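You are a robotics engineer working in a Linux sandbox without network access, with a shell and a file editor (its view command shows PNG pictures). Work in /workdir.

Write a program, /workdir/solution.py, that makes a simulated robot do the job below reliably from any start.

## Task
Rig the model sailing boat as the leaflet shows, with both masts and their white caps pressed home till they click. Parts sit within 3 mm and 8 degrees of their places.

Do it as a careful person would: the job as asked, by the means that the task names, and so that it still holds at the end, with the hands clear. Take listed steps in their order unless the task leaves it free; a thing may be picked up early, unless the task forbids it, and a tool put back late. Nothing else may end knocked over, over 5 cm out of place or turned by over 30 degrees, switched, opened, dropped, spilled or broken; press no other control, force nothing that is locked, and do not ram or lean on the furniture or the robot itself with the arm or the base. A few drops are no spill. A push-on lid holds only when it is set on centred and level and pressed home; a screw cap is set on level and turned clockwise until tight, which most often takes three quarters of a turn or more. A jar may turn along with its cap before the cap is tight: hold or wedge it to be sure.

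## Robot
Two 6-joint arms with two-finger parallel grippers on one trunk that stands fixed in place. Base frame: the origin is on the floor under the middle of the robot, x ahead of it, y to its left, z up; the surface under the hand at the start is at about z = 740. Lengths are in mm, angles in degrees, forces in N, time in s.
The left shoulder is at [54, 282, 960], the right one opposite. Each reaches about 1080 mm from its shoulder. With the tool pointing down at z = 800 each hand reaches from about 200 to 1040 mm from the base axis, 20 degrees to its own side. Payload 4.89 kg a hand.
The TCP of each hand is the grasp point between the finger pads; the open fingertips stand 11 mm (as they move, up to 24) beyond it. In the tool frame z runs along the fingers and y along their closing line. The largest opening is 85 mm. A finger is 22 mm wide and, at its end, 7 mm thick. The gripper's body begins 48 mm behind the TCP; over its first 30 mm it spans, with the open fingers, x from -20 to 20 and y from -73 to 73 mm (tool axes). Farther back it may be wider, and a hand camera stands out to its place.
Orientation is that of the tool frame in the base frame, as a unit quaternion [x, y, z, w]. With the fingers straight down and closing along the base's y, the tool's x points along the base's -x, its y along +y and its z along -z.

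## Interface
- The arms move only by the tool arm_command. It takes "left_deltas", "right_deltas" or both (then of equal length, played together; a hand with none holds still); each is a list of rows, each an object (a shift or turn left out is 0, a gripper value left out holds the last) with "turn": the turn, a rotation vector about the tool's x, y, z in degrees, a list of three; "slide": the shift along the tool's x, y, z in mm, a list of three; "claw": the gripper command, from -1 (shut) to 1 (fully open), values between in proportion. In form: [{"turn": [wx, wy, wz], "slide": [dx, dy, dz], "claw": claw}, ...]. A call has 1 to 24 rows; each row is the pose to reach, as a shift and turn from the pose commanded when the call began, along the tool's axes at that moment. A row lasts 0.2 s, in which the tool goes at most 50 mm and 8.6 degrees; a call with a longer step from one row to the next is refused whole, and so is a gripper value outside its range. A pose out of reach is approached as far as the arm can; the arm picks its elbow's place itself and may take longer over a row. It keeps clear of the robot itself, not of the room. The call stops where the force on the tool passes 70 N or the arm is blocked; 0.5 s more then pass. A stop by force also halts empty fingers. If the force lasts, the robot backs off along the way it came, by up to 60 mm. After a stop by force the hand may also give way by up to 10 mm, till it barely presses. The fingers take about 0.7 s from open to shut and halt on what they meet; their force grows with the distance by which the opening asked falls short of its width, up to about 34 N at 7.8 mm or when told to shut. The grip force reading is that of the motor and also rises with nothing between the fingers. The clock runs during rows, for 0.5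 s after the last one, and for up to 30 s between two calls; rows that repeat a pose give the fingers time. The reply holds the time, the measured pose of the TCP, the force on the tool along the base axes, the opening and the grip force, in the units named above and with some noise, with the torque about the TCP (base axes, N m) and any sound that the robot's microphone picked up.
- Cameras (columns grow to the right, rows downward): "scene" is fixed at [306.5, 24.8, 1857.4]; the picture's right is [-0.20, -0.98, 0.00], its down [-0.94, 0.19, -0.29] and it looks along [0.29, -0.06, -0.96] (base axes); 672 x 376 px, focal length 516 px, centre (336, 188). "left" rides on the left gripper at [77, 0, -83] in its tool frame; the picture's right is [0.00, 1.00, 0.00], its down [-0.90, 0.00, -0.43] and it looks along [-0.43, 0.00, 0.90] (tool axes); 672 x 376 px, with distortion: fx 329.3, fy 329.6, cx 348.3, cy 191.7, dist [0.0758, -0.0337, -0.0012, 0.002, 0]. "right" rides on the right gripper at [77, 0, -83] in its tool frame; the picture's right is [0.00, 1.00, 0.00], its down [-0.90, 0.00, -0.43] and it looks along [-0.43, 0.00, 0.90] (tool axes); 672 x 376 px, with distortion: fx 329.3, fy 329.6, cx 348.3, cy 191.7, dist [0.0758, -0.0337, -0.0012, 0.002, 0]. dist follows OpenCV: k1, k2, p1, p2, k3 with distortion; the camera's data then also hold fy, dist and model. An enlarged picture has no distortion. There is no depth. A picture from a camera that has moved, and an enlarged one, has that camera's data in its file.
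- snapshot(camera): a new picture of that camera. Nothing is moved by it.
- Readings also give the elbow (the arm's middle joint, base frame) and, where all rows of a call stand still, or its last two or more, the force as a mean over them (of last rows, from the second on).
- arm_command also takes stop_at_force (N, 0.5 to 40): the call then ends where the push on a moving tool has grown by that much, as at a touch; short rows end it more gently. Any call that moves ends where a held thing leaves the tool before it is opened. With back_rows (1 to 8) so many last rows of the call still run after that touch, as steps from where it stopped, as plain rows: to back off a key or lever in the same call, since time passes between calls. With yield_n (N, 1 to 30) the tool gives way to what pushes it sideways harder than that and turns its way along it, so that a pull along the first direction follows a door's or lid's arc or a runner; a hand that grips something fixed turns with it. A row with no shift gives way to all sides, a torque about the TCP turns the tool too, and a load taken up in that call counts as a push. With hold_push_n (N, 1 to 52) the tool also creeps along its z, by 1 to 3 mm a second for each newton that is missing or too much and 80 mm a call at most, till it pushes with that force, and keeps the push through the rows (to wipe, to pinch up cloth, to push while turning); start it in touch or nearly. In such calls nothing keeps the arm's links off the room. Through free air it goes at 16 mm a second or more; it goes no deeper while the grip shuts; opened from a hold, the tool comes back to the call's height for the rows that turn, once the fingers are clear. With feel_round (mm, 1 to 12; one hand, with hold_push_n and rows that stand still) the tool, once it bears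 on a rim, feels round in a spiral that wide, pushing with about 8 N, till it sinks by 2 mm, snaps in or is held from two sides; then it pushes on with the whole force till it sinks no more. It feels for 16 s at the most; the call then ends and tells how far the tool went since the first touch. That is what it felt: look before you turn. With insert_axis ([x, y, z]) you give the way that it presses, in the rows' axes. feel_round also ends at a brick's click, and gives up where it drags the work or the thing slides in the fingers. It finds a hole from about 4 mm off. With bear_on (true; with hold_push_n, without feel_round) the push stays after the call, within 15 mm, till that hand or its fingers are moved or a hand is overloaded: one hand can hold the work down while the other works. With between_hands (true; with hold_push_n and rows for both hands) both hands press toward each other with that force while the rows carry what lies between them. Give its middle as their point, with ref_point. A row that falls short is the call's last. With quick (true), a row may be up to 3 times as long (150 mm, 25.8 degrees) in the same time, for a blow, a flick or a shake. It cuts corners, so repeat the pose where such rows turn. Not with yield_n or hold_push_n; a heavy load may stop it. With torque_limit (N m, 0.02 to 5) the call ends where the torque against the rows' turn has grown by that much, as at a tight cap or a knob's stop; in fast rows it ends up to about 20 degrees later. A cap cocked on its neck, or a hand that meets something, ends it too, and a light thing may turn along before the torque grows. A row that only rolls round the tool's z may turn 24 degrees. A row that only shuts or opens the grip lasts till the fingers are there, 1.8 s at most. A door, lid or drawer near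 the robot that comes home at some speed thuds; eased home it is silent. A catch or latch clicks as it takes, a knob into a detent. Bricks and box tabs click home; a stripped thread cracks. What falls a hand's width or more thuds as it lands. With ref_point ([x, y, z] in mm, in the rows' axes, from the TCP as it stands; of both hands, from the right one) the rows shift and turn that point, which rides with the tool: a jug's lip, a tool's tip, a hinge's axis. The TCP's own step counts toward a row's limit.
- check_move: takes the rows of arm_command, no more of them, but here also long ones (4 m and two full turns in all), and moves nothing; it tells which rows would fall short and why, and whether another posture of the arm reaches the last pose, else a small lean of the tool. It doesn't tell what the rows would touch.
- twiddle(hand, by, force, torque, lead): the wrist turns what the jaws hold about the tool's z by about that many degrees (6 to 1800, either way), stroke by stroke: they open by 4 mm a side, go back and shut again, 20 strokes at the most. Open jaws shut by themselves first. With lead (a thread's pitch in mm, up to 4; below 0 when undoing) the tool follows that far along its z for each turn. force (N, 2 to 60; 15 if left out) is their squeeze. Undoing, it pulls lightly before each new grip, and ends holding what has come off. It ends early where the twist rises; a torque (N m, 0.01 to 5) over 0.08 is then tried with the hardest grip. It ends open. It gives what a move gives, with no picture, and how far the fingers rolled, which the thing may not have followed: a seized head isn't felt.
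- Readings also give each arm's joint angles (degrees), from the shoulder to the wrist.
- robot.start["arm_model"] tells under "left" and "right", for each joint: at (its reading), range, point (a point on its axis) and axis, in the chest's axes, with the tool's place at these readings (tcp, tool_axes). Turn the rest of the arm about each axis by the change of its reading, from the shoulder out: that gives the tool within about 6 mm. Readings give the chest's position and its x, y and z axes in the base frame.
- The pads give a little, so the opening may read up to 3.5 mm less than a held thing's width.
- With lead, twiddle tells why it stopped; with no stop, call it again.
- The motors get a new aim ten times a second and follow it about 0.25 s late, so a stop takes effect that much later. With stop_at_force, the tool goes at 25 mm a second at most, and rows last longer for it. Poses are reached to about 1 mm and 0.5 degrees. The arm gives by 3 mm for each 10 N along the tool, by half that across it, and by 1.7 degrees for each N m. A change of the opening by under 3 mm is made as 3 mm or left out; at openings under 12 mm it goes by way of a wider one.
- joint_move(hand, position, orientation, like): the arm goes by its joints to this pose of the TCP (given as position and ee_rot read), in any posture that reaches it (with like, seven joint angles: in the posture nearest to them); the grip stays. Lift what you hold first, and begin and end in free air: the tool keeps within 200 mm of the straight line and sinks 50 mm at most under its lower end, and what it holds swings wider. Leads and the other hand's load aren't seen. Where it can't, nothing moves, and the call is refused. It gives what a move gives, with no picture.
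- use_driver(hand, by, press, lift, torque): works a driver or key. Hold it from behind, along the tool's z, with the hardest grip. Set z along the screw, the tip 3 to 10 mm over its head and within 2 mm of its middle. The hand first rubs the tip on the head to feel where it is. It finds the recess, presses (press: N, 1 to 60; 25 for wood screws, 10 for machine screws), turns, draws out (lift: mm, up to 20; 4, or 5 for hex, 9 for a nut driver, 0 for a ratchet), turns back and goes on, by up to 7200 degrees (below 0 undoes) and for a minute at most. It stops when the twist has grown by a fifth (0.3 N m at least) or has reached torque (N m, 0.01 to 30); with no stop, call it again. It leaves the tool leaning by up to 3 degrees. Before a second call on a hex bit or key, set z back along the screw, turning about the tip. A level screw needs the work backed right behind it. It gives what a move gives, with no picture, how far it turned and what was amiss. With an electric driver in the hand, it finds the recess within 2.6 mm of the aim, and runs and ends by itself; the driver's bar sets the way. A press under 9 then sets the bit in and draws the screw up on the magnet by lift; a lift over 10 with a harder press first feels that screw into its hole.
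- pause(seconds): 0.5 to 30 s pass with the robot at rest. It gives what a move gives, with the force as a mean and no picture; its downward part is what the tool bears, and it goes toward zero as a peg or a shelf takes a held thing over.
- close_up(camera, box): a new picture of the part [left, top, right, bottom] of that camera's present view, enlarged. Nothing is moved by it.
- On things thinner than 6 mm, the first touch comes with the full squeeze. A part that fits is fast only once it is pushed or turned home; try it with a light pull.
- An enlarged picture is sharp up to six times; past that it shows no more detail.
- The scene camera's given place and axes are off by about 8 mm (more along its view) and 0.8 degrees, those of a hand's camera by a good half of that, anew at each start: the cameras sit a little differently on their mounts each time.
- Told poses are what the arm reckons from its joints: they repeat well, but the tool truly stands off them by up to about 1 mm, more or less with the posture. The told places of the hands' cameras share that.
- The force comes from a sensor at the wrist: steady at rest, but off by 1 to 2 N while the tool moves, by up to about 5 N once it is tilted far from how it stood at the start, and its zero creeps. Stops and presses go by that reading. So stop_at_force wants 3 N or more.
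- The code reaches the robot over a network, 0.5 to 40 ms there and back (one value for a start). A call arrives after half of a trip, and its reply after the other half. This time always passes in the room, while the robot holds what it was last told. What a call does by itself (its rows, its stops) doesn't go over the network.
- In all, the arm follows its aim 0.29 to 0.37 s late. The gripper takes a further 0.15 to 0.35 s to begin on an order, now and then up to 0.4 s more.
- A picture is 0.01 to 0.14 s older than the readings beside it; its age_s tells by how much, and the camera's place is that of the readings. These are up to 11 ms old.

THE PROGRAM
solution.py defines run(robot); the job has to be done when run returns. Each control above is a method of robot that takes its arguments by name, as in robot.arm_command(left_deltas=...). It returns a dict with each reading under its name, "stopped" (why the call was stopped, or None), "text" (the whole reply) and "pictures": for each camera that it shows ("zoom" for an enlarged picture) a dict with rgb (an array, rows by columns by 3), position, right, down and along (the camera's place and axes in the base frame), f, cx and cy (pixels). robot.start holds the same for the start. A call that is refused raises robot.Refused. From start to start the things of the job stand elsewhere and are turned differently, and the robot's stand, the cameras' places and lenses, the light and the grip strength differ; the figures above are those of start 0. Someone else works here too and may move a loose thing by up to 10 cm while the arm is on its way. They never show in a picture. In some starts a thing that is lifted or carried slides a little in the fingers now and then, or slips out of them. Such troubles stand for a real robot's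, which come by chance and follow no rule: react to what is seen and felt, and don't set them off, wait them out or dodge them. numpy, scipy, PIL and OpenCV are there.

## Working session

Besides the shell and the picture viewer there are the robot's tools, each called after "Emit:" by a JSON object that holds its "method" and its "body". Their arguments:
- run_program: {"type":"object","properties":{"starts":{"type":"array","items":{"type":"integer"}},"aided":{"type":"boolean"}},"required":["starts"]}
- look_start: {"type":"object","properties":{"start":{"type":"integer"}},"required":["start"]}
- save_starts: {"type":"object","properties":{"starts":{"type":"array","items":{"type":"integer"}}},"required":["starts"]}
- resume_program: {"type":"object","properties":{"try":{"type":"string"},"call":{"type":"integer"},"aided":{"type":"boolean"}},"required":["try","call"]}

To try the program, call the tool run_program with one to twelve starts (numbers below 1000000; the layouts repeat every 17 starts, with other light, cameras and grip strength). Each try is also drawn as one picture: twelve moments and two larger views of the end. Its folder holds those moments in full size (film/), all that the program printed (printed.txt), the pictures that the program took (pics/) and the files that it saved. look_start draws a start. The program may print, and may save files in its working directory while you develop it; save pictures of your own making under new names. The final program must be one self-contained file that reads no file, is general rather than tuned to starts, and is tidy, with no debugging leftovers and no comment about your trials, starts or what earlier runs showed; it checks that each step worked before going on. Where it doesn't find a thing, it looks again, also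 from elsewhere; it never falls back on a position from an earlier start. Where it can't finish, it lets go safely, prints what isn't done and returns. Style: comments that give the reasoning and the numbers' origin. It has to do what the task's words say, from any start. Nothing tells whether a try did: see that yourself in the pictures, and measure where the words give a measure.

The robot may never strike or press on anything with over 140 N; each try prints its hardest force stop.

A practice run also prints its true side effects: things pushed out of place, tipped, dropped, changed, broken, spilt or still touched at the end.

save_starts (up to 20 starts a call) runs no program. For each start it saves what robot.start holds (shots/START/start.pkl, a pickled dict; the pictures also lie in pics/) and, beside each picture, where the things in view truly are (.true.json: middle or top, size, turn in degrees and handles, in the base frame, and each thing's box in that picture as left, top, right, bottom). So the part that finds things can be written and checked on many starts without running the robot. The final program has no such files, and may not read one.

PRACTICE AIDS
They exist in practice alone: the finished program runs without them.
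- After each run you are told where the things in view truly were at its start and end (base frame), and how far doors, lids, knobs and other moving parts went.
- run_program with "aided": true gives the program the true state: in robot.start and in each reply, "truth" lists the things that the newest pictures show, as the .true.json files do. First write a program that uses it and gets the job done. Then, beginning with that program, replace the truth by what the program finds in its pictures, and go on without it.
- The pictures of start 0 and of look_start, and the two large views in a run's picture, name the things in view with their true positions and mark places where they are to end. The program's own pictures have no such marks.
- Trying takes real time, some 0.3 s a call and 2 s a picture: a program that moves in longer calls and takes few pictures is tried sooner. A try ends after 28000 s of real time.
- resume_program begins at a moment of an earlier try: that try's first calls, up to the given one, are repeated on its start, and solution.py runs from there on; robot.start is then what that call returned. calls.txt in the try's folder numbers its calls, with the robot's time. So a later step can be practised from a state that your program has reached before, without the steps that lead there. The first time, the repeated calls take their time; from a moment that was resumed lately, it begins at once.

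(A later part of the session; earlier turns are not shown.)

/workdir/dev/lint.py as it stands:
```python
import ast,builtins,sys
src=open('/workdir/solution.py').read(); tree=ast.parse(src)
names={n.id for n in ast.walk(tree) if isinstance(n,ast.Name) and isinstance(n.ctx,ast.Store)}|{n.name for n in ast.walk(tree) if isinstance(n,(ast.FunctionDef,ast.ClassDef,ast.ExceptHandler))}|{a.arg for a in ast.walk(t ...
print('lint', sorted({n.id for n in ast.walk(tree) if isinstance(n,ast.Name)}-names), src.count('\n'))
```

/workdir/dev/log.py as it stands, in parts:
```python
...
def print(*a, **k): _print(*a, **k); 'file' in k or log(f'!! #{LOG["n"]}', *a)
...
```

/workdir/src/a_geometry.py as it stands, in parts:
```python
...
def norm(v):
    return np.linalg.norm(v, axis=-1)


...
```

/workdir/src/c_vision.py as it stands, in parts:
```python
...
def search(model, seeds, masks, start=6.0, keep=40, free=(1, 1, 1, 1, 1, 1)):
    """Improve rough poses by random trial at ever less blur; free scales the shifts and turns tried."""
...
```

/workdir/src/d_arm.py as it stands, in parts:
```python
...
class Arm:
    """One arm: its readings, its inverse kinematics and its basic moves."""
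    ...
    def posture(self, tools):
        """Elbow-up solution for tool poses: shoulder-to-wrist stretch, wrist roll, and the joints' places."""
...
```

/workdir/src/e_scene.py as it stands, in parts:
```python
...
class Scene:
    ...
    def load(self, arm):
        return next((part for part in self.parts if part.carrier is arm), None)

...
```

```bash
cd /workdir && cat src/h_handling.py src/i_job.py
```

```text
# ---------------------------------------------------------------------------- picking and placing

SNAP = 56.0                             # push fits take up to 45 N; the robot stops by itself at 70
GIVE = np.array([0.15, 0.15, 0.3])      # mm per N along the tool's axes, from the task
PLAY = 2.6                              # a part this near its landing is down


class Handler(Lookout):
    """The moves that take one part to its seat."""

    def measure_held(self, part, views):
        """Find how a part sits in the fingers: it can slide and swing in the plane of the pads, and roll if round."""
        arm, solids = part.carrier, self.solids(part)
        rods = part.model.solids[part.model.solids.rounds & (abs(2 * part.model.solids.halves[:, 0] - part.grip.width) < 1)]
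        y = arm.tool[:3, 1]
        z = unit(np.cross((part.pose @ rods.frames[0])[:3, 2], y)) if len(rods.frames) else arm.tool[:3, 2]
        about = pose(apply(part.pose, [part.grip.point])[0], np.column_stack([np.cross(y, z), y, z]))
        trust = (1.5, 0.7, 1.5, 2 if len(rods.frames) else 0.6, 3, 0.6) if views[0].arm is arm else (2.5, 2, 2.5, 2, 4, 2)
        fit = polish(part.model, part.pose, views, solids, trust, about, arm.tool @ part.gripped)
        if fit.support < 0.75 and fit.seen > 10:
            slides = RANDOM.normal(size=(3000, 6)) * (7, 0, 7, 3, 14, 1) * RANDOM.random((3000, 1))
            seeds = about @ pose(slides[:, :3], turn(slides[:, 3:])) @ inverse(about) @ part.pose
            for T in search(part.model, seeds, masks_for(views), 2.5, 12):
                slid = refine(part.model, T, views, solids, trust, about)
                if slid.support > max(fit.support + 0.07, SURE) and slid.seen > fit.seen / 2 and self.plausible(part, slid.pose, solids):
                    fit = slid
        if fit.support > SURE - 0.15:
            part.put(fit.pose, arm)
        if fit.support > SURE and (len(views) > 1 or norm(fit.pose[:3, 3] - (arm.tool @ part.gripped)[:3, 3]) > 4):
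            part.gripped = part.offset
        return fit.support > SURE - 0.15 or fit.seen < 30

    def check_grip(self, part):
        if part.carrier.opening < part.grip.width - 4.5:
            raise Trouble(f"the {part.name} slipped out of the fingers")

    def recheck(self, part, view):
        """A last picture before the fingers close in: someone may have moved the part."""
        fit = polish(part.model, part.pose, [view], self.solids(part), (1.2, 1.2, 1, 1, 1, 3))
        best = max([fit] + self.candidates(part, [view], [part.pose]), key=lambda fit: fit.support)
        if fit.support < best.support - 0.07:
            fit = best
        # One picture tells depth poorly, so the fit is slid along the line of sight to the known height.
        middle = apply(fit.pose, [part.model.middle])[0]
        ray = middle - view.eye
        T = shifted(fit.pose, ray * (part.middle[2] - middle[2]) / min(ray[2], -0.5 * norm(ray)))
        if fit.support < SURE - 0.05 or cKDTree(apply(part.pose, part.model.skin)).query(apply(T, part.model.marks))[0].max() > 5:
            raise Trouble(f"the {part.name} is not where it was")
        part.put(T, part.carrier)

    def grasp(self, part, hold, slack=SLACK):
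        """Close the fingers on a part that lies somewhere or is in the other hand."""
        arm, grip, before = hold.arm, hold.grip, part.pose
        self.give_way(arm)
        self.travel(arm, backed(before @ grip.tool, BACK), grip.width + 2 * slack)
        view = self.shoot(arm, apply(before, part.model.marks))
        if not part.held:
            self.recheck(part, view)
        elif not self.measure_held(part, [view]):
            raise Trouble(f"the {part.name} is not in the hand as it was")
        # The new fit may be another of the part's symmetries; the hand keeps to the way it faces.
        poses = part.pose @ part.twins
        part.put(poses[norm(turn_of(poses[:, :3, :3] @ before[:3, :3].T)).argmin()], part.carrier)
        tool = part.pose @ grip.tool
        part.failures[tuple(grip.point)] += 1           # until the grip has proved itself
        arm.move(backed(tool, 30), step=15)
        arm.glide(tool, step=2.5, stop_at_force=6)
        if norm(arm.tool[:3, 3] - tool[:3, 3]) > 2.2:
            raise Trouble(f"the fingers met something on their way to the {part.name}")
        arm.set_fingers(0)
        if not grip.width - 4 < arm.opening < grip.width + 2.5:
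            arm.set_fingers(max(grip.width, arm.opening) + 2 * slack)
            raise Trouble(f"the fingers missed the {part.name}")
        part.failures[tuple(grip.point)] -= 1
        aside = apply(inverse(arm.tool) @ part.pose, [grip.point])[0, 1]        # shutting has centred it
        part.put(shifted(part.pose, -aside * arm.tool[:3, 1]), arm)
        part.grip, part.gripped, part.setbacks = grip, part.offset, 0
        part.done = part.clicked = False

    def lift(self, part, crawl=False):
        """Raise a part that has just been gripped; with crawl, draw it out along the fingers instead."""
        arm = part.carrier
        low = raised(arm.tool, CRAWL)
        way = (low, backed(low, BACK)) if crawl else (raised(arm.tool, part.entry + RISE),)
        stopped = arm.glide(*way, step=4, stop_at_force=15)["stopped"]
        self.check_grip(part)
        if stopped:
            raise Trouble(f"the {part.name} is caught on something")

    def let_go(self, part, onto=None):
        arm = part.carrier
        arm.set_fingers(part.grip.width + 2 * LOOSE)
        part.put(part.pose, onto)
        part.doubtful = True
        arm.move(backed(arm.tool, BACK), step=12)

    def hand_over(self, part, stage, hold):
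        giver, width = part.carrier, part.grip.width
        self.give_way(giver)
        self.travel(giver, stage @ inverse(part.offset))
        self.check_grip(part)
        self.measure_held(part, [self.shoot(giver, apply(part.pose, part.model.marks))])
        self.grasp(part, hold)
        giver.set_fingers(width + 2 * SLACK)
        giver.move(backed(giver.tool, BACK), step=12)
        hold.arm.read(self.robot.pause(seconds=0.5))
        self.give_way(hold.arm)

    def put_down(self, part, stage):
        """Lower a held part onto the table until it touches."""
        arm = part.carrier
        self.travel(arm, raised(stage, 30) @ inverse(part.offset))
        self.check_grip(part)
        self.measure_held(part, [self.shoot(arm, apply(part.pose, part.model.marks))])
        tool = stage @ inverse(part.offset)
        arm.glide(raised(tool, 8), step=4, stop_at_force=6)
        arm.glide(raised(tool, -3), step=1, stop_at_force=4)
        self.let_go(part)
        part.moves += 1

    def line_up(self, part, landing, watchers):
        """Measure the held part and its seat in the same pictures, so that the cameras' own errors cancel."""
        self.check_grip(part)
        seat = part.seat() @ landing
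        near = part.model.marks[norm(part.model.marks[:, None] - part.mating).min(1) < 70]
        views = [self.shoot(arm, np.vstack([apply(part.pose, near), apply(seat, part.mating)]), 24) for arm in watchers]
        # Only the thing that is to carry the part has to be in plain sight.
        if not self.agree(views, part.bases(), seat[:3, 3])[-1]:
            raise Trouble(f"the {part.base.name} is not where it was")
        if not self.measure_held(part, views):
            raise Trouble(f"the {part.name} is not in the hand as it was")

    def post_watcher(self, part, landing):
        """The hand's own camera can't tell depth, so the free arm watches from the side, if it can get there."""
        arm, tool = part.carrier, part.seat() @ landing @ inverse(part.offset)
        joint = apply(raised(part.pose, np.array([0, -4, -9])), part.mating).reshape(-1, 3)
        lower = RANDOM.permutation(part.model.skin[norm(part.model.skin[:, None] - part.mating).min(1) < 20])[:30]
        points = np.vstack([joint] * 4 + [apply(part.pose, lower)])
        swept = np.vstack([arm.skin(T, arm.opening + 2 * LOOSE) for T in (tool, backed(tool, BACK))])
        with contextlib.suppress(Trouble):
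            return [arm, self.take_post(points, [part], [unit((arm.tool @ CAMERA)[:3, 3] - joint.mean(0))], 24, 50, swept)]
        return [arm]

    def insert(self, part, landing):
        """Lower a held part into its seat, lining it up anew where it stops short; returns the arms that watch."""
        arm = part.carrier

        def tool_at(height):
            return raised(part.seat() @ landing, height) @ inverse(part.offset)

        def heights():
            return (apply(part.pose, part.mating) - apply(part.seat() @ landing, part.mating))[:, 2]

        self.travel(arm, tool_at(part.entry + RISE))
        self.line_up(part, landing, [arm])
        arm.glide(tool_at(part.entry + 12), step=3, stop_at_force=6)
        watchers, rim = self.post_watcher(part, landing), part.entry
        play = PLAY + 2 * part.clicks           # a push fit stands that much higher until it is pressed
        for attempt in range(4):
            # The joints stick by half a millimetre when they reverse, so each correction goes with a step down.
            self.line_up(part, landing, watchers)
            arm.glide(tool_at(rim + 4), step=2, stop_at_force=6)
            self.line_up(part, landing, watchers)
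            arm.glide(tool_at(rim + 1), tool_at(-3), stop_at_force=5)
            # Once a part has entered, feeling round further than its play drags the light hull along.
            if attempt and heights().max() > play and not arm.clicked:
                radius = 3 if heights().min() > part.entry - 2 else 1.5
                arm.send([arm.tool] * 2, hold_push_n=9, feel_round=radius, insert_axis=(-arm.tool[2, :3]).tolist())
            self.line_up(part, landing, watchers)
            if heights().max() < play or arm.clicked:
                return watchers
            rim = min(heights().max(), part.entry)
            arm.glide(raised(arm.tool, 3), tool_at(rim + 9), step=2, stop_at_force=8)
        raise Trouble(f"the {part.name} does not go into its place")

    def bear_down(self, arm, most, travel):
        """Push straight down with growing force, up to a click or the given travel, and ease off again."""
        def push_with(force):
            # The arm is a spring: aim it so that it pushes as asked, and sideways forces die away.
            R, lacking = arm.tool[:3, :3], force * Z - (arm.force - arm.unloaded)
            return arm.send([shifted(arm.tool, -R @ (GIVE * (lacking @ R)))] * 2)

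        lowest = arm.tool[2, 3] - travel
        for force in np.append(steps(8, most, 8), most):
            if arm.clicked or push_with(force)["stopped"] or arm.tool[2, 3] < lowest:
                break
        for _ in range(5):
            if norm(arm.force - arm.unloaded) > 4:
                push_with(1)

    def place(self, part, landing):
        arm = part.carrier
        self.give_way(arm)
        arm.clicked = False
        watchers = self.insert(part, landing)
        if part.clicks:
            self.bear_down(arm, SNAP, 3)    # past that the grip is sliding, as it does from about 22 N
            part.clicked = arm.clicked
        self.let_go(part, part.base)
        return watchers

    def push_home(self, part):
        """Press on the crown of a part that has started into its seat, with the shut fingertips."""
        crown, home = apply(part.pose, [part.crown])[0], apply(part.seat(), [part.crown])[0]
        slant, bearing, yaw = patch(range(0, 41, 5), range(0, 360, 30), range(0, 360, 30)).T
        leans = (turn(bearing[:, None] * Z) @ Y) * slant[:, None]
        tools = pose(np.append(crown[:2], home[2]), tool_axes(leans, yaw)) @ pose(-fingertip(0) * Z)
        points, rise = self.skin(part), crown[2] - home[2] + RISE
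        for _, (a, i) in ranked(np.array([strain(arm, tools, rise, 8) for arm in self.arms]),
                                lambda a, i: room(self, self.arms[a], tools[i], 0, points, rise), 1500):
            arm, tool = self.arms[a], tools[i]
            break
        else:
            raise Trouble(f"the {part.name} cannot be pressed")
        self.give_way(arm)
        self.travel(arm, raised(tool, rise), 0)
        arm.set_fingers(0)
        arm.clicked = False
        if arm.glide(raised(tool, -3), stop_at_force=4)["stopped"]:
            if not part.clicks:         # the board may be wedged aslant in its slot, so its top is drawn upright
                arm.glide(shifted(arm.tool, (home - crown) * (1, 1, 0) - Z), stop_at_force=5)
            self.bear_down(arm, SNAP if part.clicks else 8, rise - RISE + 3)
        part.clicked |= part.clicks and arm.clicked
        arm.move(raised(arm.tool, 12), backed(raised(arm.tool, 12), BACK - 12), step=12)
        return [arm]


# ---------------------------------------------------------------------------- the job

TRIES = 10          # steps for each part: one is the rule, a change of grip or a push home takes another


class Job(Handler):
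    """Works through the leaflet, checks each step and mends what went wrong."""

    def find_hull(self):
        """Look where the hull was and round there; failing that, all over the table."""
        last, self.hull.doubtful = self.hull.pose, True
        for attempt in range(2):
            views = self.survey() if attempt else self.look_round(last[:3, 3])
            span = np.array([-150, 150]) * (1 + attempt)
            starts = [last, self.find_standing(self.hull, views, last[0, 3] + span, last[1, 3] + span).pose]
            fits = []
            for T in starts:
                self.hull.put(T)        # with all that sits on it
                fits.append(refine(self.hull.model, T, views, self.solids(self.hull), (3, 3, 1, 0.2, 0.2, 1)))
            self.hull.put(last)
            fit = max(fits, key=lambda fit: fit.support)
            if fit.support > SURE - 0.15:
                self.hull.put(fit.pose)
                self.hull.doubtful = False
                return
        raise Trouble("the hull was not found")

    def shortfall(self, hull):
        """By how much the arms fall short of working upright at the slot and the mastheads of a hull there."""
        board = self.parts[0]
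        slot = board.goal @ board.landings[0] @ pose((49, 0, 35), DOWN)
        tools = hull @ np.array([backed(slot, BACK), pose((STATION["green"], 0, 310), DOWN), pose((STATION["orange"], 0, 200), DOWN)])
        stretch = np.min([arm.posture(tools)[0] for arm in self.arms], 0)
        return np.maximum(stretch - (REACH - 12), 0) @ (0 if board.done else 6, 1, 1)

    def slide_hull(self, off=None):
        """Slide the hull well into the arms' reach, and off a part that it hems in; False if that would gain little.

        Kegs and caps that stand in its way are put aside first.
        """
        hull = self.hull
        small = [part for part in self.known(off) if part.model.radius < SMALL and part.carrier is None]
        riders = [part for part in self.parts if part.carrier is not None]
        fixed = cKDTree(self.skin(hull, off, *small, *riders)[:, :2])
        whole, stand = (apply(hull.pose, np.unique(np.round(points / 5) * (5, 5, 0), axis=0))
                        for points in (hull.model.skin, hull.model.skin[hull.model.skin[:, 2] < STAND]))

        def swept(shift, points=whole):
            return (points + steps(0 * Z, shift, 15)[:, None]).reshape(-1, 3)

        def apart(part, points):
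            return norm(points[:, :2] - part.middle[:2]).min()

        def gap(shift):
            return fixed.query(swept(shift)[:, :2], distance_upper_bound=20)[0].min()

        def cost(shift):
            crowding = 0 if off is None else 4 * max(55 - apart(off, whole + shift), 0)
            return self.shortfall(shifted(hull.pose, shift)) + norm(shift) / 8 + crowding

        def extra(i):
            if gap(shifts[i]) < least_gap or off and apart(off, swept(shifts[i], stand)) < apart(off, stand) - 2:
                return np.inf
            return 10 * sum(apart(part, swept(shifts[i])) < 38 for part in small)

        shifts, least_gap = patch(range(-150, 41, 5), range(-200, 201, 10), [0]), min(12, gap(0 * Z) - 1)
        least, (i,) = next(ranked(np.array([cost(shift) for shift in shifts]), extra), (np.inf, [0]))
        if least > cost(0 * Z) - 25:
            return False
        for part in small:
            if part.doubtful or apart(part, swept(shifts[i])) < 38:
                self.find(part)
            if apart(part, swept(shifts[i])) < 38:
                self.carry_out(part, Planner(self, part).aside(swept(shifts[i])))
                self.find(part)
        self.drag_hull(shifts[i])
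        return True

    def drag_hull(self, shift):
        """Slide the hull over the table by its gunwale, held near the middle; it takes some 6 N."""
        walls = [(x, side * half_beam(x), GUNWALE - 6) for x in (-82, -50, -18, 14, 47, 92) for side in (1, -1)]
        grips = list(grips_at(walls, (Y, -Y), 8, (6,)))
        tools, points = self.hull.pose @ np.array([grip.tool for grip in grips]), self.skin()
        levers = abs(np.cross(apply(self.hull.pose, [grip.point for grip in grips]) - self.hull.middle, unit(shift))[:, 2])
        costs = np.array([strain(arm, tools, RISE) + strain(arm, shifted(tools, shift), RISE) + levers / 2 for arm in self.arms])
        for _, (a, g) in ranked(costs, lambda a, g: room(self, self.arms[a], tools[g], 22, points, RISE)):
            arm = self.arms[a]
            self.give_way(arm)
            self.travel(arm, backed(tools[g], BACK), 22)
            wall = apply(self.hull.pose, [grips[g].point])
            if not self.agree([self.shoot(arm, wall, 70)], [self.hull], wall[0])[0]:
                raise Trouble("the hull is not where it was")
            if arm.glide(self.hull.pose @ grips[g].tool, step=3, stop_at_force=6)["stopped"]:
                raise Trouble("the fingers met something on their way to the gunwale")
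            arm.set_fingers(0)
            start = arm.tool[:3, 3]
            arm.glide(shifted(arm.tool, shift), step=4, stop_at_force=25)
            self.hull.put(shifted(self.hull.pose, (arm.tool[:3, 3] - start) * (1, 1, 0)))
            arm.set_fingers(22)
            arm.move(backed(arm.tool, BACK), step=12)
            return self.find_hull()
        raise Trouble("the hull is out of reach")

    def carry_out(self, part, plan):
        """Follow a plan; if the part went to its seat, returns the arms that look at it."""
        if not part.held:
            self.grasp(part, plan.first)
            self.lift(part)
        if plan.second:
            self.hand_over(part, plan.stage, plan.second)
        elif plan.stage is not None:
            return self.put_down(part, plan.stage)
        return self.place(part, (plan.second or plan.first).landing)

    def fetch_out(self, part):
        """Get at a part that is hemmed in: by a tight grip, with loose parts moved first, or by sliding the hull off it."""
        loose = [other for other in self.known(part)[::-1] if other in self.parts and norm(other.middle - part.middle) < 250
                 and not other.clicked and not any(rider.base is other and rider.done for rider in self.parts)]
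        hold, in_the_way = Planner(self, part, loose).squeeze_in(loose)
        if hold is None:
            on_the_table = apply(part.pose, part.model.marks)[:, 2].min() < TABLE + PLATE_TOP + 3
            if not (on_the_table and self.slide_hull(off=part)):
                raise Trouble(f"no way was found to grip the {part.name}")
            return self.find(part)
        for other in in_the_way:
            self.carry_out(other, Planner(self, other).aside(part.middle + 70 * COMPASS))
        self.grasp(part, hold, TIGHT)
        self.lift(part, crawl=True)

    def inspect(self, part, views):
        """Note where a part is that should be seated; it gets a closer look unless the pictures show it so."""
        part.doubtful = True
        if not self.agree(views, part.bases(), part.seat()[:3, 3])[0]:
            self.find_hull()
        else:
            fit = polish(part.model, part.pose if part.done else part.nearest_seat(), views, self.solids(part), (1.5, 1.5, 1.5, 3, 3, 3))
            if fit.support > SURE + 0.05 and fit.seen > 25:
                part.note(fit.pose)
        if part.clicked and (part.doubtful or not part.sits()):
            part.note(part.seat())      # only a part that is home clicks
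        elif part.doubtful or not part.sits():
            self.find(part)

    def get_clear(self):
        """After a trouble: note a part that has slipped away, and draw the hands back, an empty one first."""
        for arm in sorted(self.arms, key=lambda arm: self.load(arm) is not None):
            arm.read(self.robot.pause(seconds=0.5))
            part = self.load(arm)
            if part and arm.opening < part.grip.width - 4.5:
                part.put(shifted(part.pose, (TABLE + 10 - part.middle[2]) * Z))
                part.doubtful, part = True, None
            if self.clearance(arm, arm.tool[None], arm.opening, self.obstacles(arm), part) < 20:
                arm.glide(raised(arm.tool, part.entry + RISE) if part else backed(arm.tool, BACK), step=4, stop_at_force=20)

    def recover(self, part):
        """Get the hands clear, and see again where things are: what has dropped may have knocked others."""
        self.get_clear()
        for other in self.parts:
            if other.held:
                other.setbacks += 1
                other.failures[tuple(other.grip.point)] += 1
                self.travel(other.carrier, other.carrier.home)
        part.doubtful = not part.held
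        self.audit(part.bases()[1:] if part.held else self.parts)

    def is_fast(self, part):
        """What has clicked stays, and a mast holds its thwart down."""
        return any(other.clicked and (other is part or other.base is part) for other in self.parts)

    def advance(self, part):
        """One step toward the part's seat, from whatever state it is in."""
        if part.doubtful and not part.held:
            self.find(part)
        if part is self.parts[0] and not part.held and not part.started():
            self.slide_hull()
        watchers = None
        if part.held or not (part.sits() or part.started()):
            try:
                plan = Planner(self, part).best()
            except HemmedIn:
                return self.fetch_out(part)
            watchers = self.carry_out(part, plan)
        elif not part.sits() or part.clicked != part.clicks:
            watchers = self.push_home(part)
        if watchers:
            self.inspect(part, [self.shoot(arm, apply(part.seat(), part.model.marks), 25) for arm in watchers])
        part.done = part.sits() and part.clicked == part.clicks

    def put_by(self, part):
        """Lay a held part on the table, to free the hand."""
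        self.get_clear()
        if part.held:
            self.carry_out(part, Planner(self, part).aside())

    def audit(self, parts):
        """See where the hull is, and that those of the parts that only lie in place still do."""
        self.find_hull()
        for part in parts:
            if part.done and not self.is_fast(part):
                with contextlib.suppress(Trouble):
                    self.inspect(part, [self.look(apply(part.pose, part.model.marks), [part])])
                part.done = part.sits() and not part.doubtful

    def park(self):
        self.get_clear()
        for arm in self.arms:
            self.give_way(arm)

    def attempt(self, step, *args, times=3):
        """Carry out a step, telling of its troubles; False if it keeps failing."""
        for _ in range(times):
            try:
                step(*args)
                return True
            except (Trouble, self.robot.Refused) as trouble:
                print(f"{step.__name__}: {trouble}")
        return False

    def next_part(self):
        """The first part in the leaflet that is still to do and can be done; the hands are freed of any other."""
        part = next((part for part in self.parts if not part.done and part.ready and part.tries < TRIES), None)
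        part = None if self.hull.doubtful else part         # nothing is safe to do round a hull that is lost
        for other in self.parts:
            if other.held and other is not part and not self.attempt(self.put_by, other):
                return None
        return part

    def work(self):
        if not self.attempt(self.take_stock):
            return
        for _ in range(3):
            while part := self.next_part():
                part.tries += 1
                if not self.attempt(self.advance, part, times=1):
                    self.attempt(self.recover, part)
            self.attempt(self.audit, self.parts)
            if not self.next_part():
                break
        self.attempt(self.park)


def run(robot):
    job = Job(robot)
    job.work()
    left = [part.name for part in job.parts if not part.done]
    print("Not done: " + ", ".join(left) if left else "The boat is rigged.")
```

```bash
cd /workdir && ls runs | tail -8; ls dev; cat dev/b.sh; cat dev/sub.py; d=$(ls -d runs/02[6-9]* | tail -1); echo $d; grep -v "^\s*$" $d/printed.txt | cut -c1-400 | head -20; cat dev/run3.py | head -90
```

```text
025_start20
025_start27
025_start28
025_start30
025_start31
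025_start32
025_start33
026_start17
b.sh
ba.py
base0.py
cal.pkl
e.py
e1.py
e2.py
e3.py
e4.py
e5.py
e6.py
e7.py
e8.py
e9.py
eng0.py
hull.pkl
lg.sh
lib.py
lint.py
log.py
log_handling.txt
mast.pkl
mh.py
mm.py
mont.py
mp.py
old_handling.txt
ortho.py
q.py
rs.sh
run1.py
run2.py
run3.py
run5.py
scene0.pkl
scene1.pkl
scene10.pkl
scene11.pkl
scene12.pkl
scene14.pkl
scene2.pkl
scene3.pkl
scene4.pkl
scene5.pkl
scene7.pkl
scene8.pkl
sub.py
survey0.py
survey1.py
survey2.py
t1.py
t10.py
t11.py
t12.py
t13.py
t14.py
t15.py
t16.py
t2.py
t3.py
t4.py
t5.py
t6.py
t7.py
t8.py
t9.py
top.py
v.py
#!/bin/sh
cd /workdir && cat src/*.py dev/log.py dev/${1:-run2}.py > solution.py && python3 dev/lint.py
def sub(p,*pairs):
    p='/workdir/src/'+p.removesuffix('.py')+'.py'; s=open(p).read()
    for a,b in zip(pairs[::2],pairs[1::2]):
        assert s.count(a)==1,(p,a,s.count(a)); s=s.replace(a,b)
    open(p,'w').write(s)
def cut(p,a,b,new):
    p='/workdir/src/'+p.removesuffix('.py')+'.py'; s=open(p).read(); i=s.index(a); j=len(s) if b is None else s.index(b,i); open(p,'w').write(s[:i]+new+s[j:])
runs/026_start17
_run = run
def run(robot): _run(Spy(robot))
```

```bash
cd /workdir && ls runs/026_start17; cat dev/run5.py; cut -c1-600 runs/026_start17/log.txt | head -12; cat dev/log.py
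```

```text
calls.txt
film
film.png
log.txt
pics
printed.txt
probe.pkl
solution.py
def run(robot):
    j=Job(robot); out=[]
    for arm in j.arms: arm.move(shifted(arm.tool, (TABLE + 390 - arm.tool[2, 3]) * Z), arm.home, opening=60)
    for n in range(900):
        a=j.arms[n%3==0]
        while True:
            T=pose(RANDOM.uniform((150,-350,760),(480,620,1150))*(1,a.sign,1),tool_axes(RANDOM.normal(size=3)*(20,20,0),RANDOM.uniform(-180,180)))
            mid=pose((520,a.sign*250,1100),T[:3,:3]); low=pose((max(520,T[0,3]),T[1,3],T[2,3]),T[:3,:3])
            tools=np.vstack([a.between(a.tool,mid,150,40),a.between(mid,low,200),a.between(low,T,max(12,(520-T[0,3])/13))])
            if len(tools)<=24 and a.reaches(tools).all(): break
        rel=inverse(a.tool)@tools
        r=robot.check_move(**{a.side+'_deltas':[{"slide": t[:3, 3].tolist(), "turn": turn_of(t[:3, :3]).tolist()} for t in rel]})
        out.append((a.side,tools,r['text'],[k for k in r]))
    pickle.dump(out,open('probe.pkl','wb'))


# ---- development only: logging and checkpoints
import pickle, time, sys, os
np.set_printoptions(precision=2, suppress=True, linewidth=200)
def brief(T): return f'{T[:3,3].round(1)} yaw {np.degrees(np.arctan2(T[1,0],T[0,0])):.1f} tilt {angle(T[:3,2],Z):.1f}'
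LOG = dict(views=[], n=0, t=0); LOGF = open('log.txt', 'w')
def log(*a): print(*a, file=LOGF, flush=True)
class Spy:
    def __init__(s, r): s.r = r; s.start = r.start; s.Refused = r.Refused
    def __getattr__(s, k):
        def call(**kw):
            LOG['n'] += 1; r = getattr(s.r, k)(**kw); LOG['t'] = r.get('time_s', LOG['t'])
            opt = {a: b for a, b in kw.items() if not a.endswith('deltas')}
            snd = [l for l in r['text'].split('\n') if any(w in l.lower() for w in ('sound', 'heard', 'feel', 'felt', 'click', 'thud'))]
            if k == 'arm_command' and ('feel_round' in opt or r['stopped'] or snd or max(abs(np.r_[r['left_contact_force'], r['right_contact_force']])) > 6):
                sd = 'left' if 'left_deltas' in kw else 'right'
                log(f"   #{LOG['n']} {"feel" if "feel_round" in opt else ""} {r[sd+'_position']} F{r[sd+'_contact_force']} o{r[sd+'_opening']}", (r['stopped'] or '').split(': ', 1)[-1].replace('the force on the tool changed', 'F')[:60], *snd)
            return r
        return call
def spy(cls, name, after):
    old = getattr(cls, name)
    def new(self, *a, **k):
        t = time.process_time(); r = old(self, *a, **k); after(self, r, time.process_time() - t, *a, **k); return r
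    new.__name__ = name; setattr(cls, name, new)
def _zoom(self, v, dt, arm, box):
    v.n = len(LOG['views'])
    LOG['views'].append(dict(side=arm.side, told=v.told, f=v.f, centre=v.centre, tool=arm.tool, opening=arm.opening, err=arm.camera_error, bias=arm.bias, things={t.name: t.pose for t in self.known()}))
    pickle.dump(LOG['views'], open('views.pkl', 'wb'))
spy(Lookout, 'zoom', _zoom)
spy(Lookout, 'candidates', lambda s, f, dt, th, views, hints=(), anywhere=False: log(f'  cand {th.name} v{views[0].n}-{views[-1].n}', 'any' * anywhere, np.array([x.support for x in f[:3]]), brief(f[0].pose) if f else '', '%.1fs' % dt))
def gripinfo(g): return f'pt {g.point} w{g.width:.0f} c{g.cost:.0f}'
def _plan(s, p, dt, *a):
    part = s.part; h = p.second or p.first
    log(f' plan {part.name} cost {p.cost:.0f} {dt:.0f}s {p.first.arm.side} {gripinfo(p.first.grip)} tilt {angle((part.pose@p.first.grip.tool)[:3,2],-Z):.0f}', '' if p.stage is None else 'stage ' + brief(p.stage),
        '' if h.landing is None else f'{h.arm.side} {gripinfo(h.grip)} tilt {angle((part.seat()@h.landing@h.grip.tool)[:3,2],-Z):.0f}')
spy(Planner, 'best', _plan)
spy(Handler, 'grasp', lambda s, r, dt, part, hold: log(f' picked {part.name} #{LOG["n"]} o{hold.arm.opening}'))
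_refine = refine; FITS = []
def refine(*a, **k):
    f = _refine(*a, **k); FITS.append(f); return f
def miss(part, landing=None): return twist_of(inverse(part.nearest_seat() if landing is None else part.seat() @ landing) @ part.pose).round(1)
def inhand(part):
    c = pose(apply(inverse(part.grip.tool), [part.grip.point])[0]); return twist_of(inverse(c) @ part.offset @ part.grip.tool @ c).round(1)
def _held(s, r, dt, part, views):
    LOG['held'] = '/'.join(f'{_refine(part.model, part.pose, [v], s.solids(part), reach=(.4,)).support:.2f}' for v in views)
    for v in views: LOG['views'][v.n].update(things={t.name: t.pose for t in s.known()}, told=v.told)
    if views[0].arm is not part.carrier or not r: log(f'  held v{views[0].n} {r} {LOG["held"]} hand', inhand(part))
spy(Handler, 'measure_held', _held)
def _line(s, r, dt, part, landing, w):
    T = part.seat() @ landing; m = (apply(part.pose, part.mating) - apply(T, part.mating)).round(1)
    log(f'  line v{len(LOG["views"])-len(w)} #{LOG["n"]} {LOG["held"]} miss', *m, 'hand', inhand(part))
spy(Handler, 'line_up', _line)
def _insp(s, r, dt, part, views):
    for v in views: LOG['views'][v.n].update(things={t.name: t.pose for t in s.known()}, told=v.told)
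    pickle.dump(LOG['views'], open('views.pkl', 'wb'))
    log(f'  inspect {part.name} v{views[0].n}{"+" * (len(views) - 1)}', 'REFOUND' * (views[-1].n < len(LOG['views']) - 1), '/'.join(f'{_refine(part.model, part.pose, [v], s.solids(part), reach=(.4,)).support:.2f}' for v in views), miss(part), part.sits(), 'clicked' * part.clicked)
spy(Job, 'inspect', _insp)
def _send(s, r, dt, tools, claw=None, **o):
    e = norm(s.tool[:3, 3] - tools[-1][:3, 3])
    if e > 2 and not r['stopped'] and norm(s.force - s.unloaded) < 6 and not o.get('hold_push_n') and (e > 12 or len(tools) < 22): log(f'   short #{LOG["n"]} {s.side} {e:.1f}', s.tool[:3, 3], s.posture(s.tool)[0].round(), s.posture(s.tool)[2][3:].round().tolist())
spy(Arm, 'send', _send)
spy(Job, 'find_hull', lambda s, r, dt: log('  hull', brief(s.hull.pose)))
spy(Job, 'advance', lambda s, r, dt, part: save(s, f'{part.name} done={part.done}'))
spy(Job, 'recover', lambda s, r, dt, part: save(s, 'recovered'))
spy(Lookout, 'take_stock', lambda s, r, dt: save(s, f'stock bias {s.arms[0].bias}'))
_print = print
def print(*a, **k): _print(*a, **k); 'file' in k or log(f'!! #{LOG["n"]}', *a)
def save(j, tag):
    things = [j.hull, j.fixtures, j.easel, j.neighbour] + j.parts; owners = things + j.arms
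    pickle.dump(dict(start={k: v for k, v in j.robot.start.items() if k != 'truth'}, err=[a.camera_error for a in j.arms], bias=[a.bias for a in j.arms], n=LOG['n'],
        things=[(t.offset, None if t.carrier is None else owners.index(t.carrier), (getattr(t, 'done', 0), getattr(t, 'clicked', 0), getattr(t, 'doubtful', 0)), tuple(t.grip) if getattr(t, 'grip', None) else None) for t in things]), open(f'state_{LOG["n"]}.pkl', 'wb'))
    log(f'== {tag} call {LOG["n"]} t={LOG["t"]:.0f}')
def restore(cls, robot, path):
    d = pickle.load(open(path, 'rb')); now = robot.start; robot.start = d['start']; j = cls(robot); LOG['n'] = d['n']
    things = [j.hull, j.fixtures, j.easel, j.neighbour] + j.parts; owners = things + j.arms
    now = robot.pause(seconds=.5)
    for a, e, b in zip(j.arms, d['err'], d.get('bias', np.zeros((2, 3)))): a.camera_error = e; a.bias = b; a.read(now)
    for t, (o, c, done, g) in zip(things, d['things']): t.offset, t.carrier, (t.done, t.clicked, t.doubtful), t.grip = o, None if c is None else owners[c], (done + (False,))[:3], g and Grip(*g)
    for t in things: t.gripped = t.offset
    j.hull.doubtful = False
    return j
```

```bash
cd /workdir/dev && cat > q.py <<'E'
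from lib import *
import pickle,re
out=pickle.load(open('../runs/026_start17/probe.pkl','rb'))
seen=set()
for s,t,txt,keys in out:
    k=re.sub(r'[-\d.]+','#',txt)[:200]
    if k not in seen and len(seen)<5: seen.add(k); print(repr(txt[:420]),keys)
st=pickle.load(open('../shots/0/start.pkl','rb'))
class R: start=st
arms={s:Arm(R,s) for s in('left','right')}
print(arms['left'].base)
def keep(a,tools):
    j=a.posture(tools)[2]; pts=np.concatenate([j[:,3:],tools[:,None,:3,3]],1)
    m=(pts[...,0]+0.3*np.maximum(pts[...,1]*a.sign,-100)).min(1)
    return np.min([m-250,norm((j[:,5]-a.base)[:,:2])-215,norm((tools[:,:3,3]-a.base)[:,:2])-150],0)
bad=[];good=[]
for s,t,txt,keys in out:
    a=arms[s]; m=keep(a,t)
    r=re.search(r'rows? (\d+)',txt)
    if r: bad.append(m[:int(r.group(1))].min())
    else: good.append(m.min())
print(len(bad),np.sort(bad)[::-1][:12].round(),len(good),np.mean(np.array(good)<0))
E
python3 q.py
```

```text
'every row is in reach' ['stopped', 'text', 'every row is in reach', 'pictures']
'left hand would fall short: row 6, 7, 8, 9, 10, 11, 12, 13, 14, 15, 16, 17, 18 (row 6: joint 6 at its end (1 is at the shoulder); short by 3.0 mm and 14.0 degrees; another posture of the arm reaches the last pose)' ['stopped', 'text', 'left hand would fall short', 'pictures']
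'left hand would fall short: row 6, 7, 8, 9, 10, 11, 12, 13, 14, 15, 16, 17, 18, 19, 20 (row 6: joint 6 at its end (1 is at the shoulder); short by 4.0 mm and 15.0 degrees; another posture of the arm reaches the last pose)' ['stopped', 'text', 'left hand would fall short', 'pictures']
"left hand would fall short: row 16, 17 (row 16: the arm would meet the robot's body; short by 9.0 mm and 0.0 degrees; no clear posture reaches the last pose from here; it does with the tool turned by [0.0, 14.0, -4.0] degrees about the base axes)" ['stopped', 'text', 'left hand would fall short', 'pictures']
'left hand would fall short: row 15, 16, 17, 18, 19 (row 15: the arm would meet the other arm; short by 26.0 mm and 0.0 degrees; no clear posture reaches the last pose from here)' ['stopped', 'text', 'left hand would fall short', 'pictures']
[ 60.1 420.1 959.9]
111 [157. 151. 151. 149. 147. 146. 145. 145. 144. 144. 142. 142.] 789 0.30038022813688214
```

```bash
cd /workdir/dev && cat >> q.py <<'E'
import collections
by=collections.defaultdict(list)
for s,t,txt,keys in out:
    a=arms[s]; m=keep(a,t)
    r=re.search(r'\(row (\d+): ([^;]*)',txt)
    if r:
        i=int(r.group(1))-1; by[r.group(2)].append((m[i].round(), a.posture(t[max(i-1,0):i+1])[1].round().tolist(), i, t[i,:3,3].round().tolist()))
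for k,v in by.items():
    v.sort(key=lambda x:-x[0]); print(k,len(v)); [print('   ',x) for x in v[:5]]
E
python3 q.py | tail -n +8
```

```text
joint 6 at its end (1 is at the shoulder) 28
    (np.float64(340.0), [132.0, 158.0], 5, [520.0, 250.0, 1100.0])
    (np.float64(326.0), [123.0, 147.0], 5, [520.0, 250.0, 1100.0])
    (np.float64(303.0), [134.0, 160.0], 5, [520.0, 250.0, 1100.0])
    (np.float64(297.0), [-130.0, -159.0], 4, [520.0, -250.0, 1100.0])
    (np.float64(289.0), [143.0, 169.0], 5, [520.0, 250.0, 1100.0])
the arm would meet the robot's body 33
    (np.float64(-2.0), [-23.0, -24.0], 9, [462.0, 121.0, 781.0])
    (np.float64(-4.0), [32.0, 34.0], 16, [202.0, 383.0, 930.0])
    (np.float64(-17.0), [-65.0, -60.0], 16, [287.0, 388.0, 1025.0])
    (np.float64(-18.0), [-91.0, -94.0], 14, [221.0, -333.0, 957.0])
    (np.float64(-19.0), [-11.0, -4.0], 16, [187.0, 499.0, 939.0])
the arm would meet the other arm 49
    (np.float64(-1.0), [-94.0, -96.0], 14, [315.0, -264.0, 892.0])
    (np.float64(-24.0), [3.0, 1.0], 15, [271.0, -253.0, 928.0])
    (np.float64(-25.0), [-14.0, -16.0], 18, [255.0, -268.0, 1040.0])
    (np.float64(-26.0), [-39.0, -41.0], 14, [289.0, -317.0, 966.0])
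    (np.float64(-27.0), [18.0, 16.0], 16, [278.0, -332.0, 866.0])
the arm can't take that pose from this posture 1
    (np.float64(-169.0), [93.0, 84.0], 17, [173.0, 358.0, 1093.0])
```

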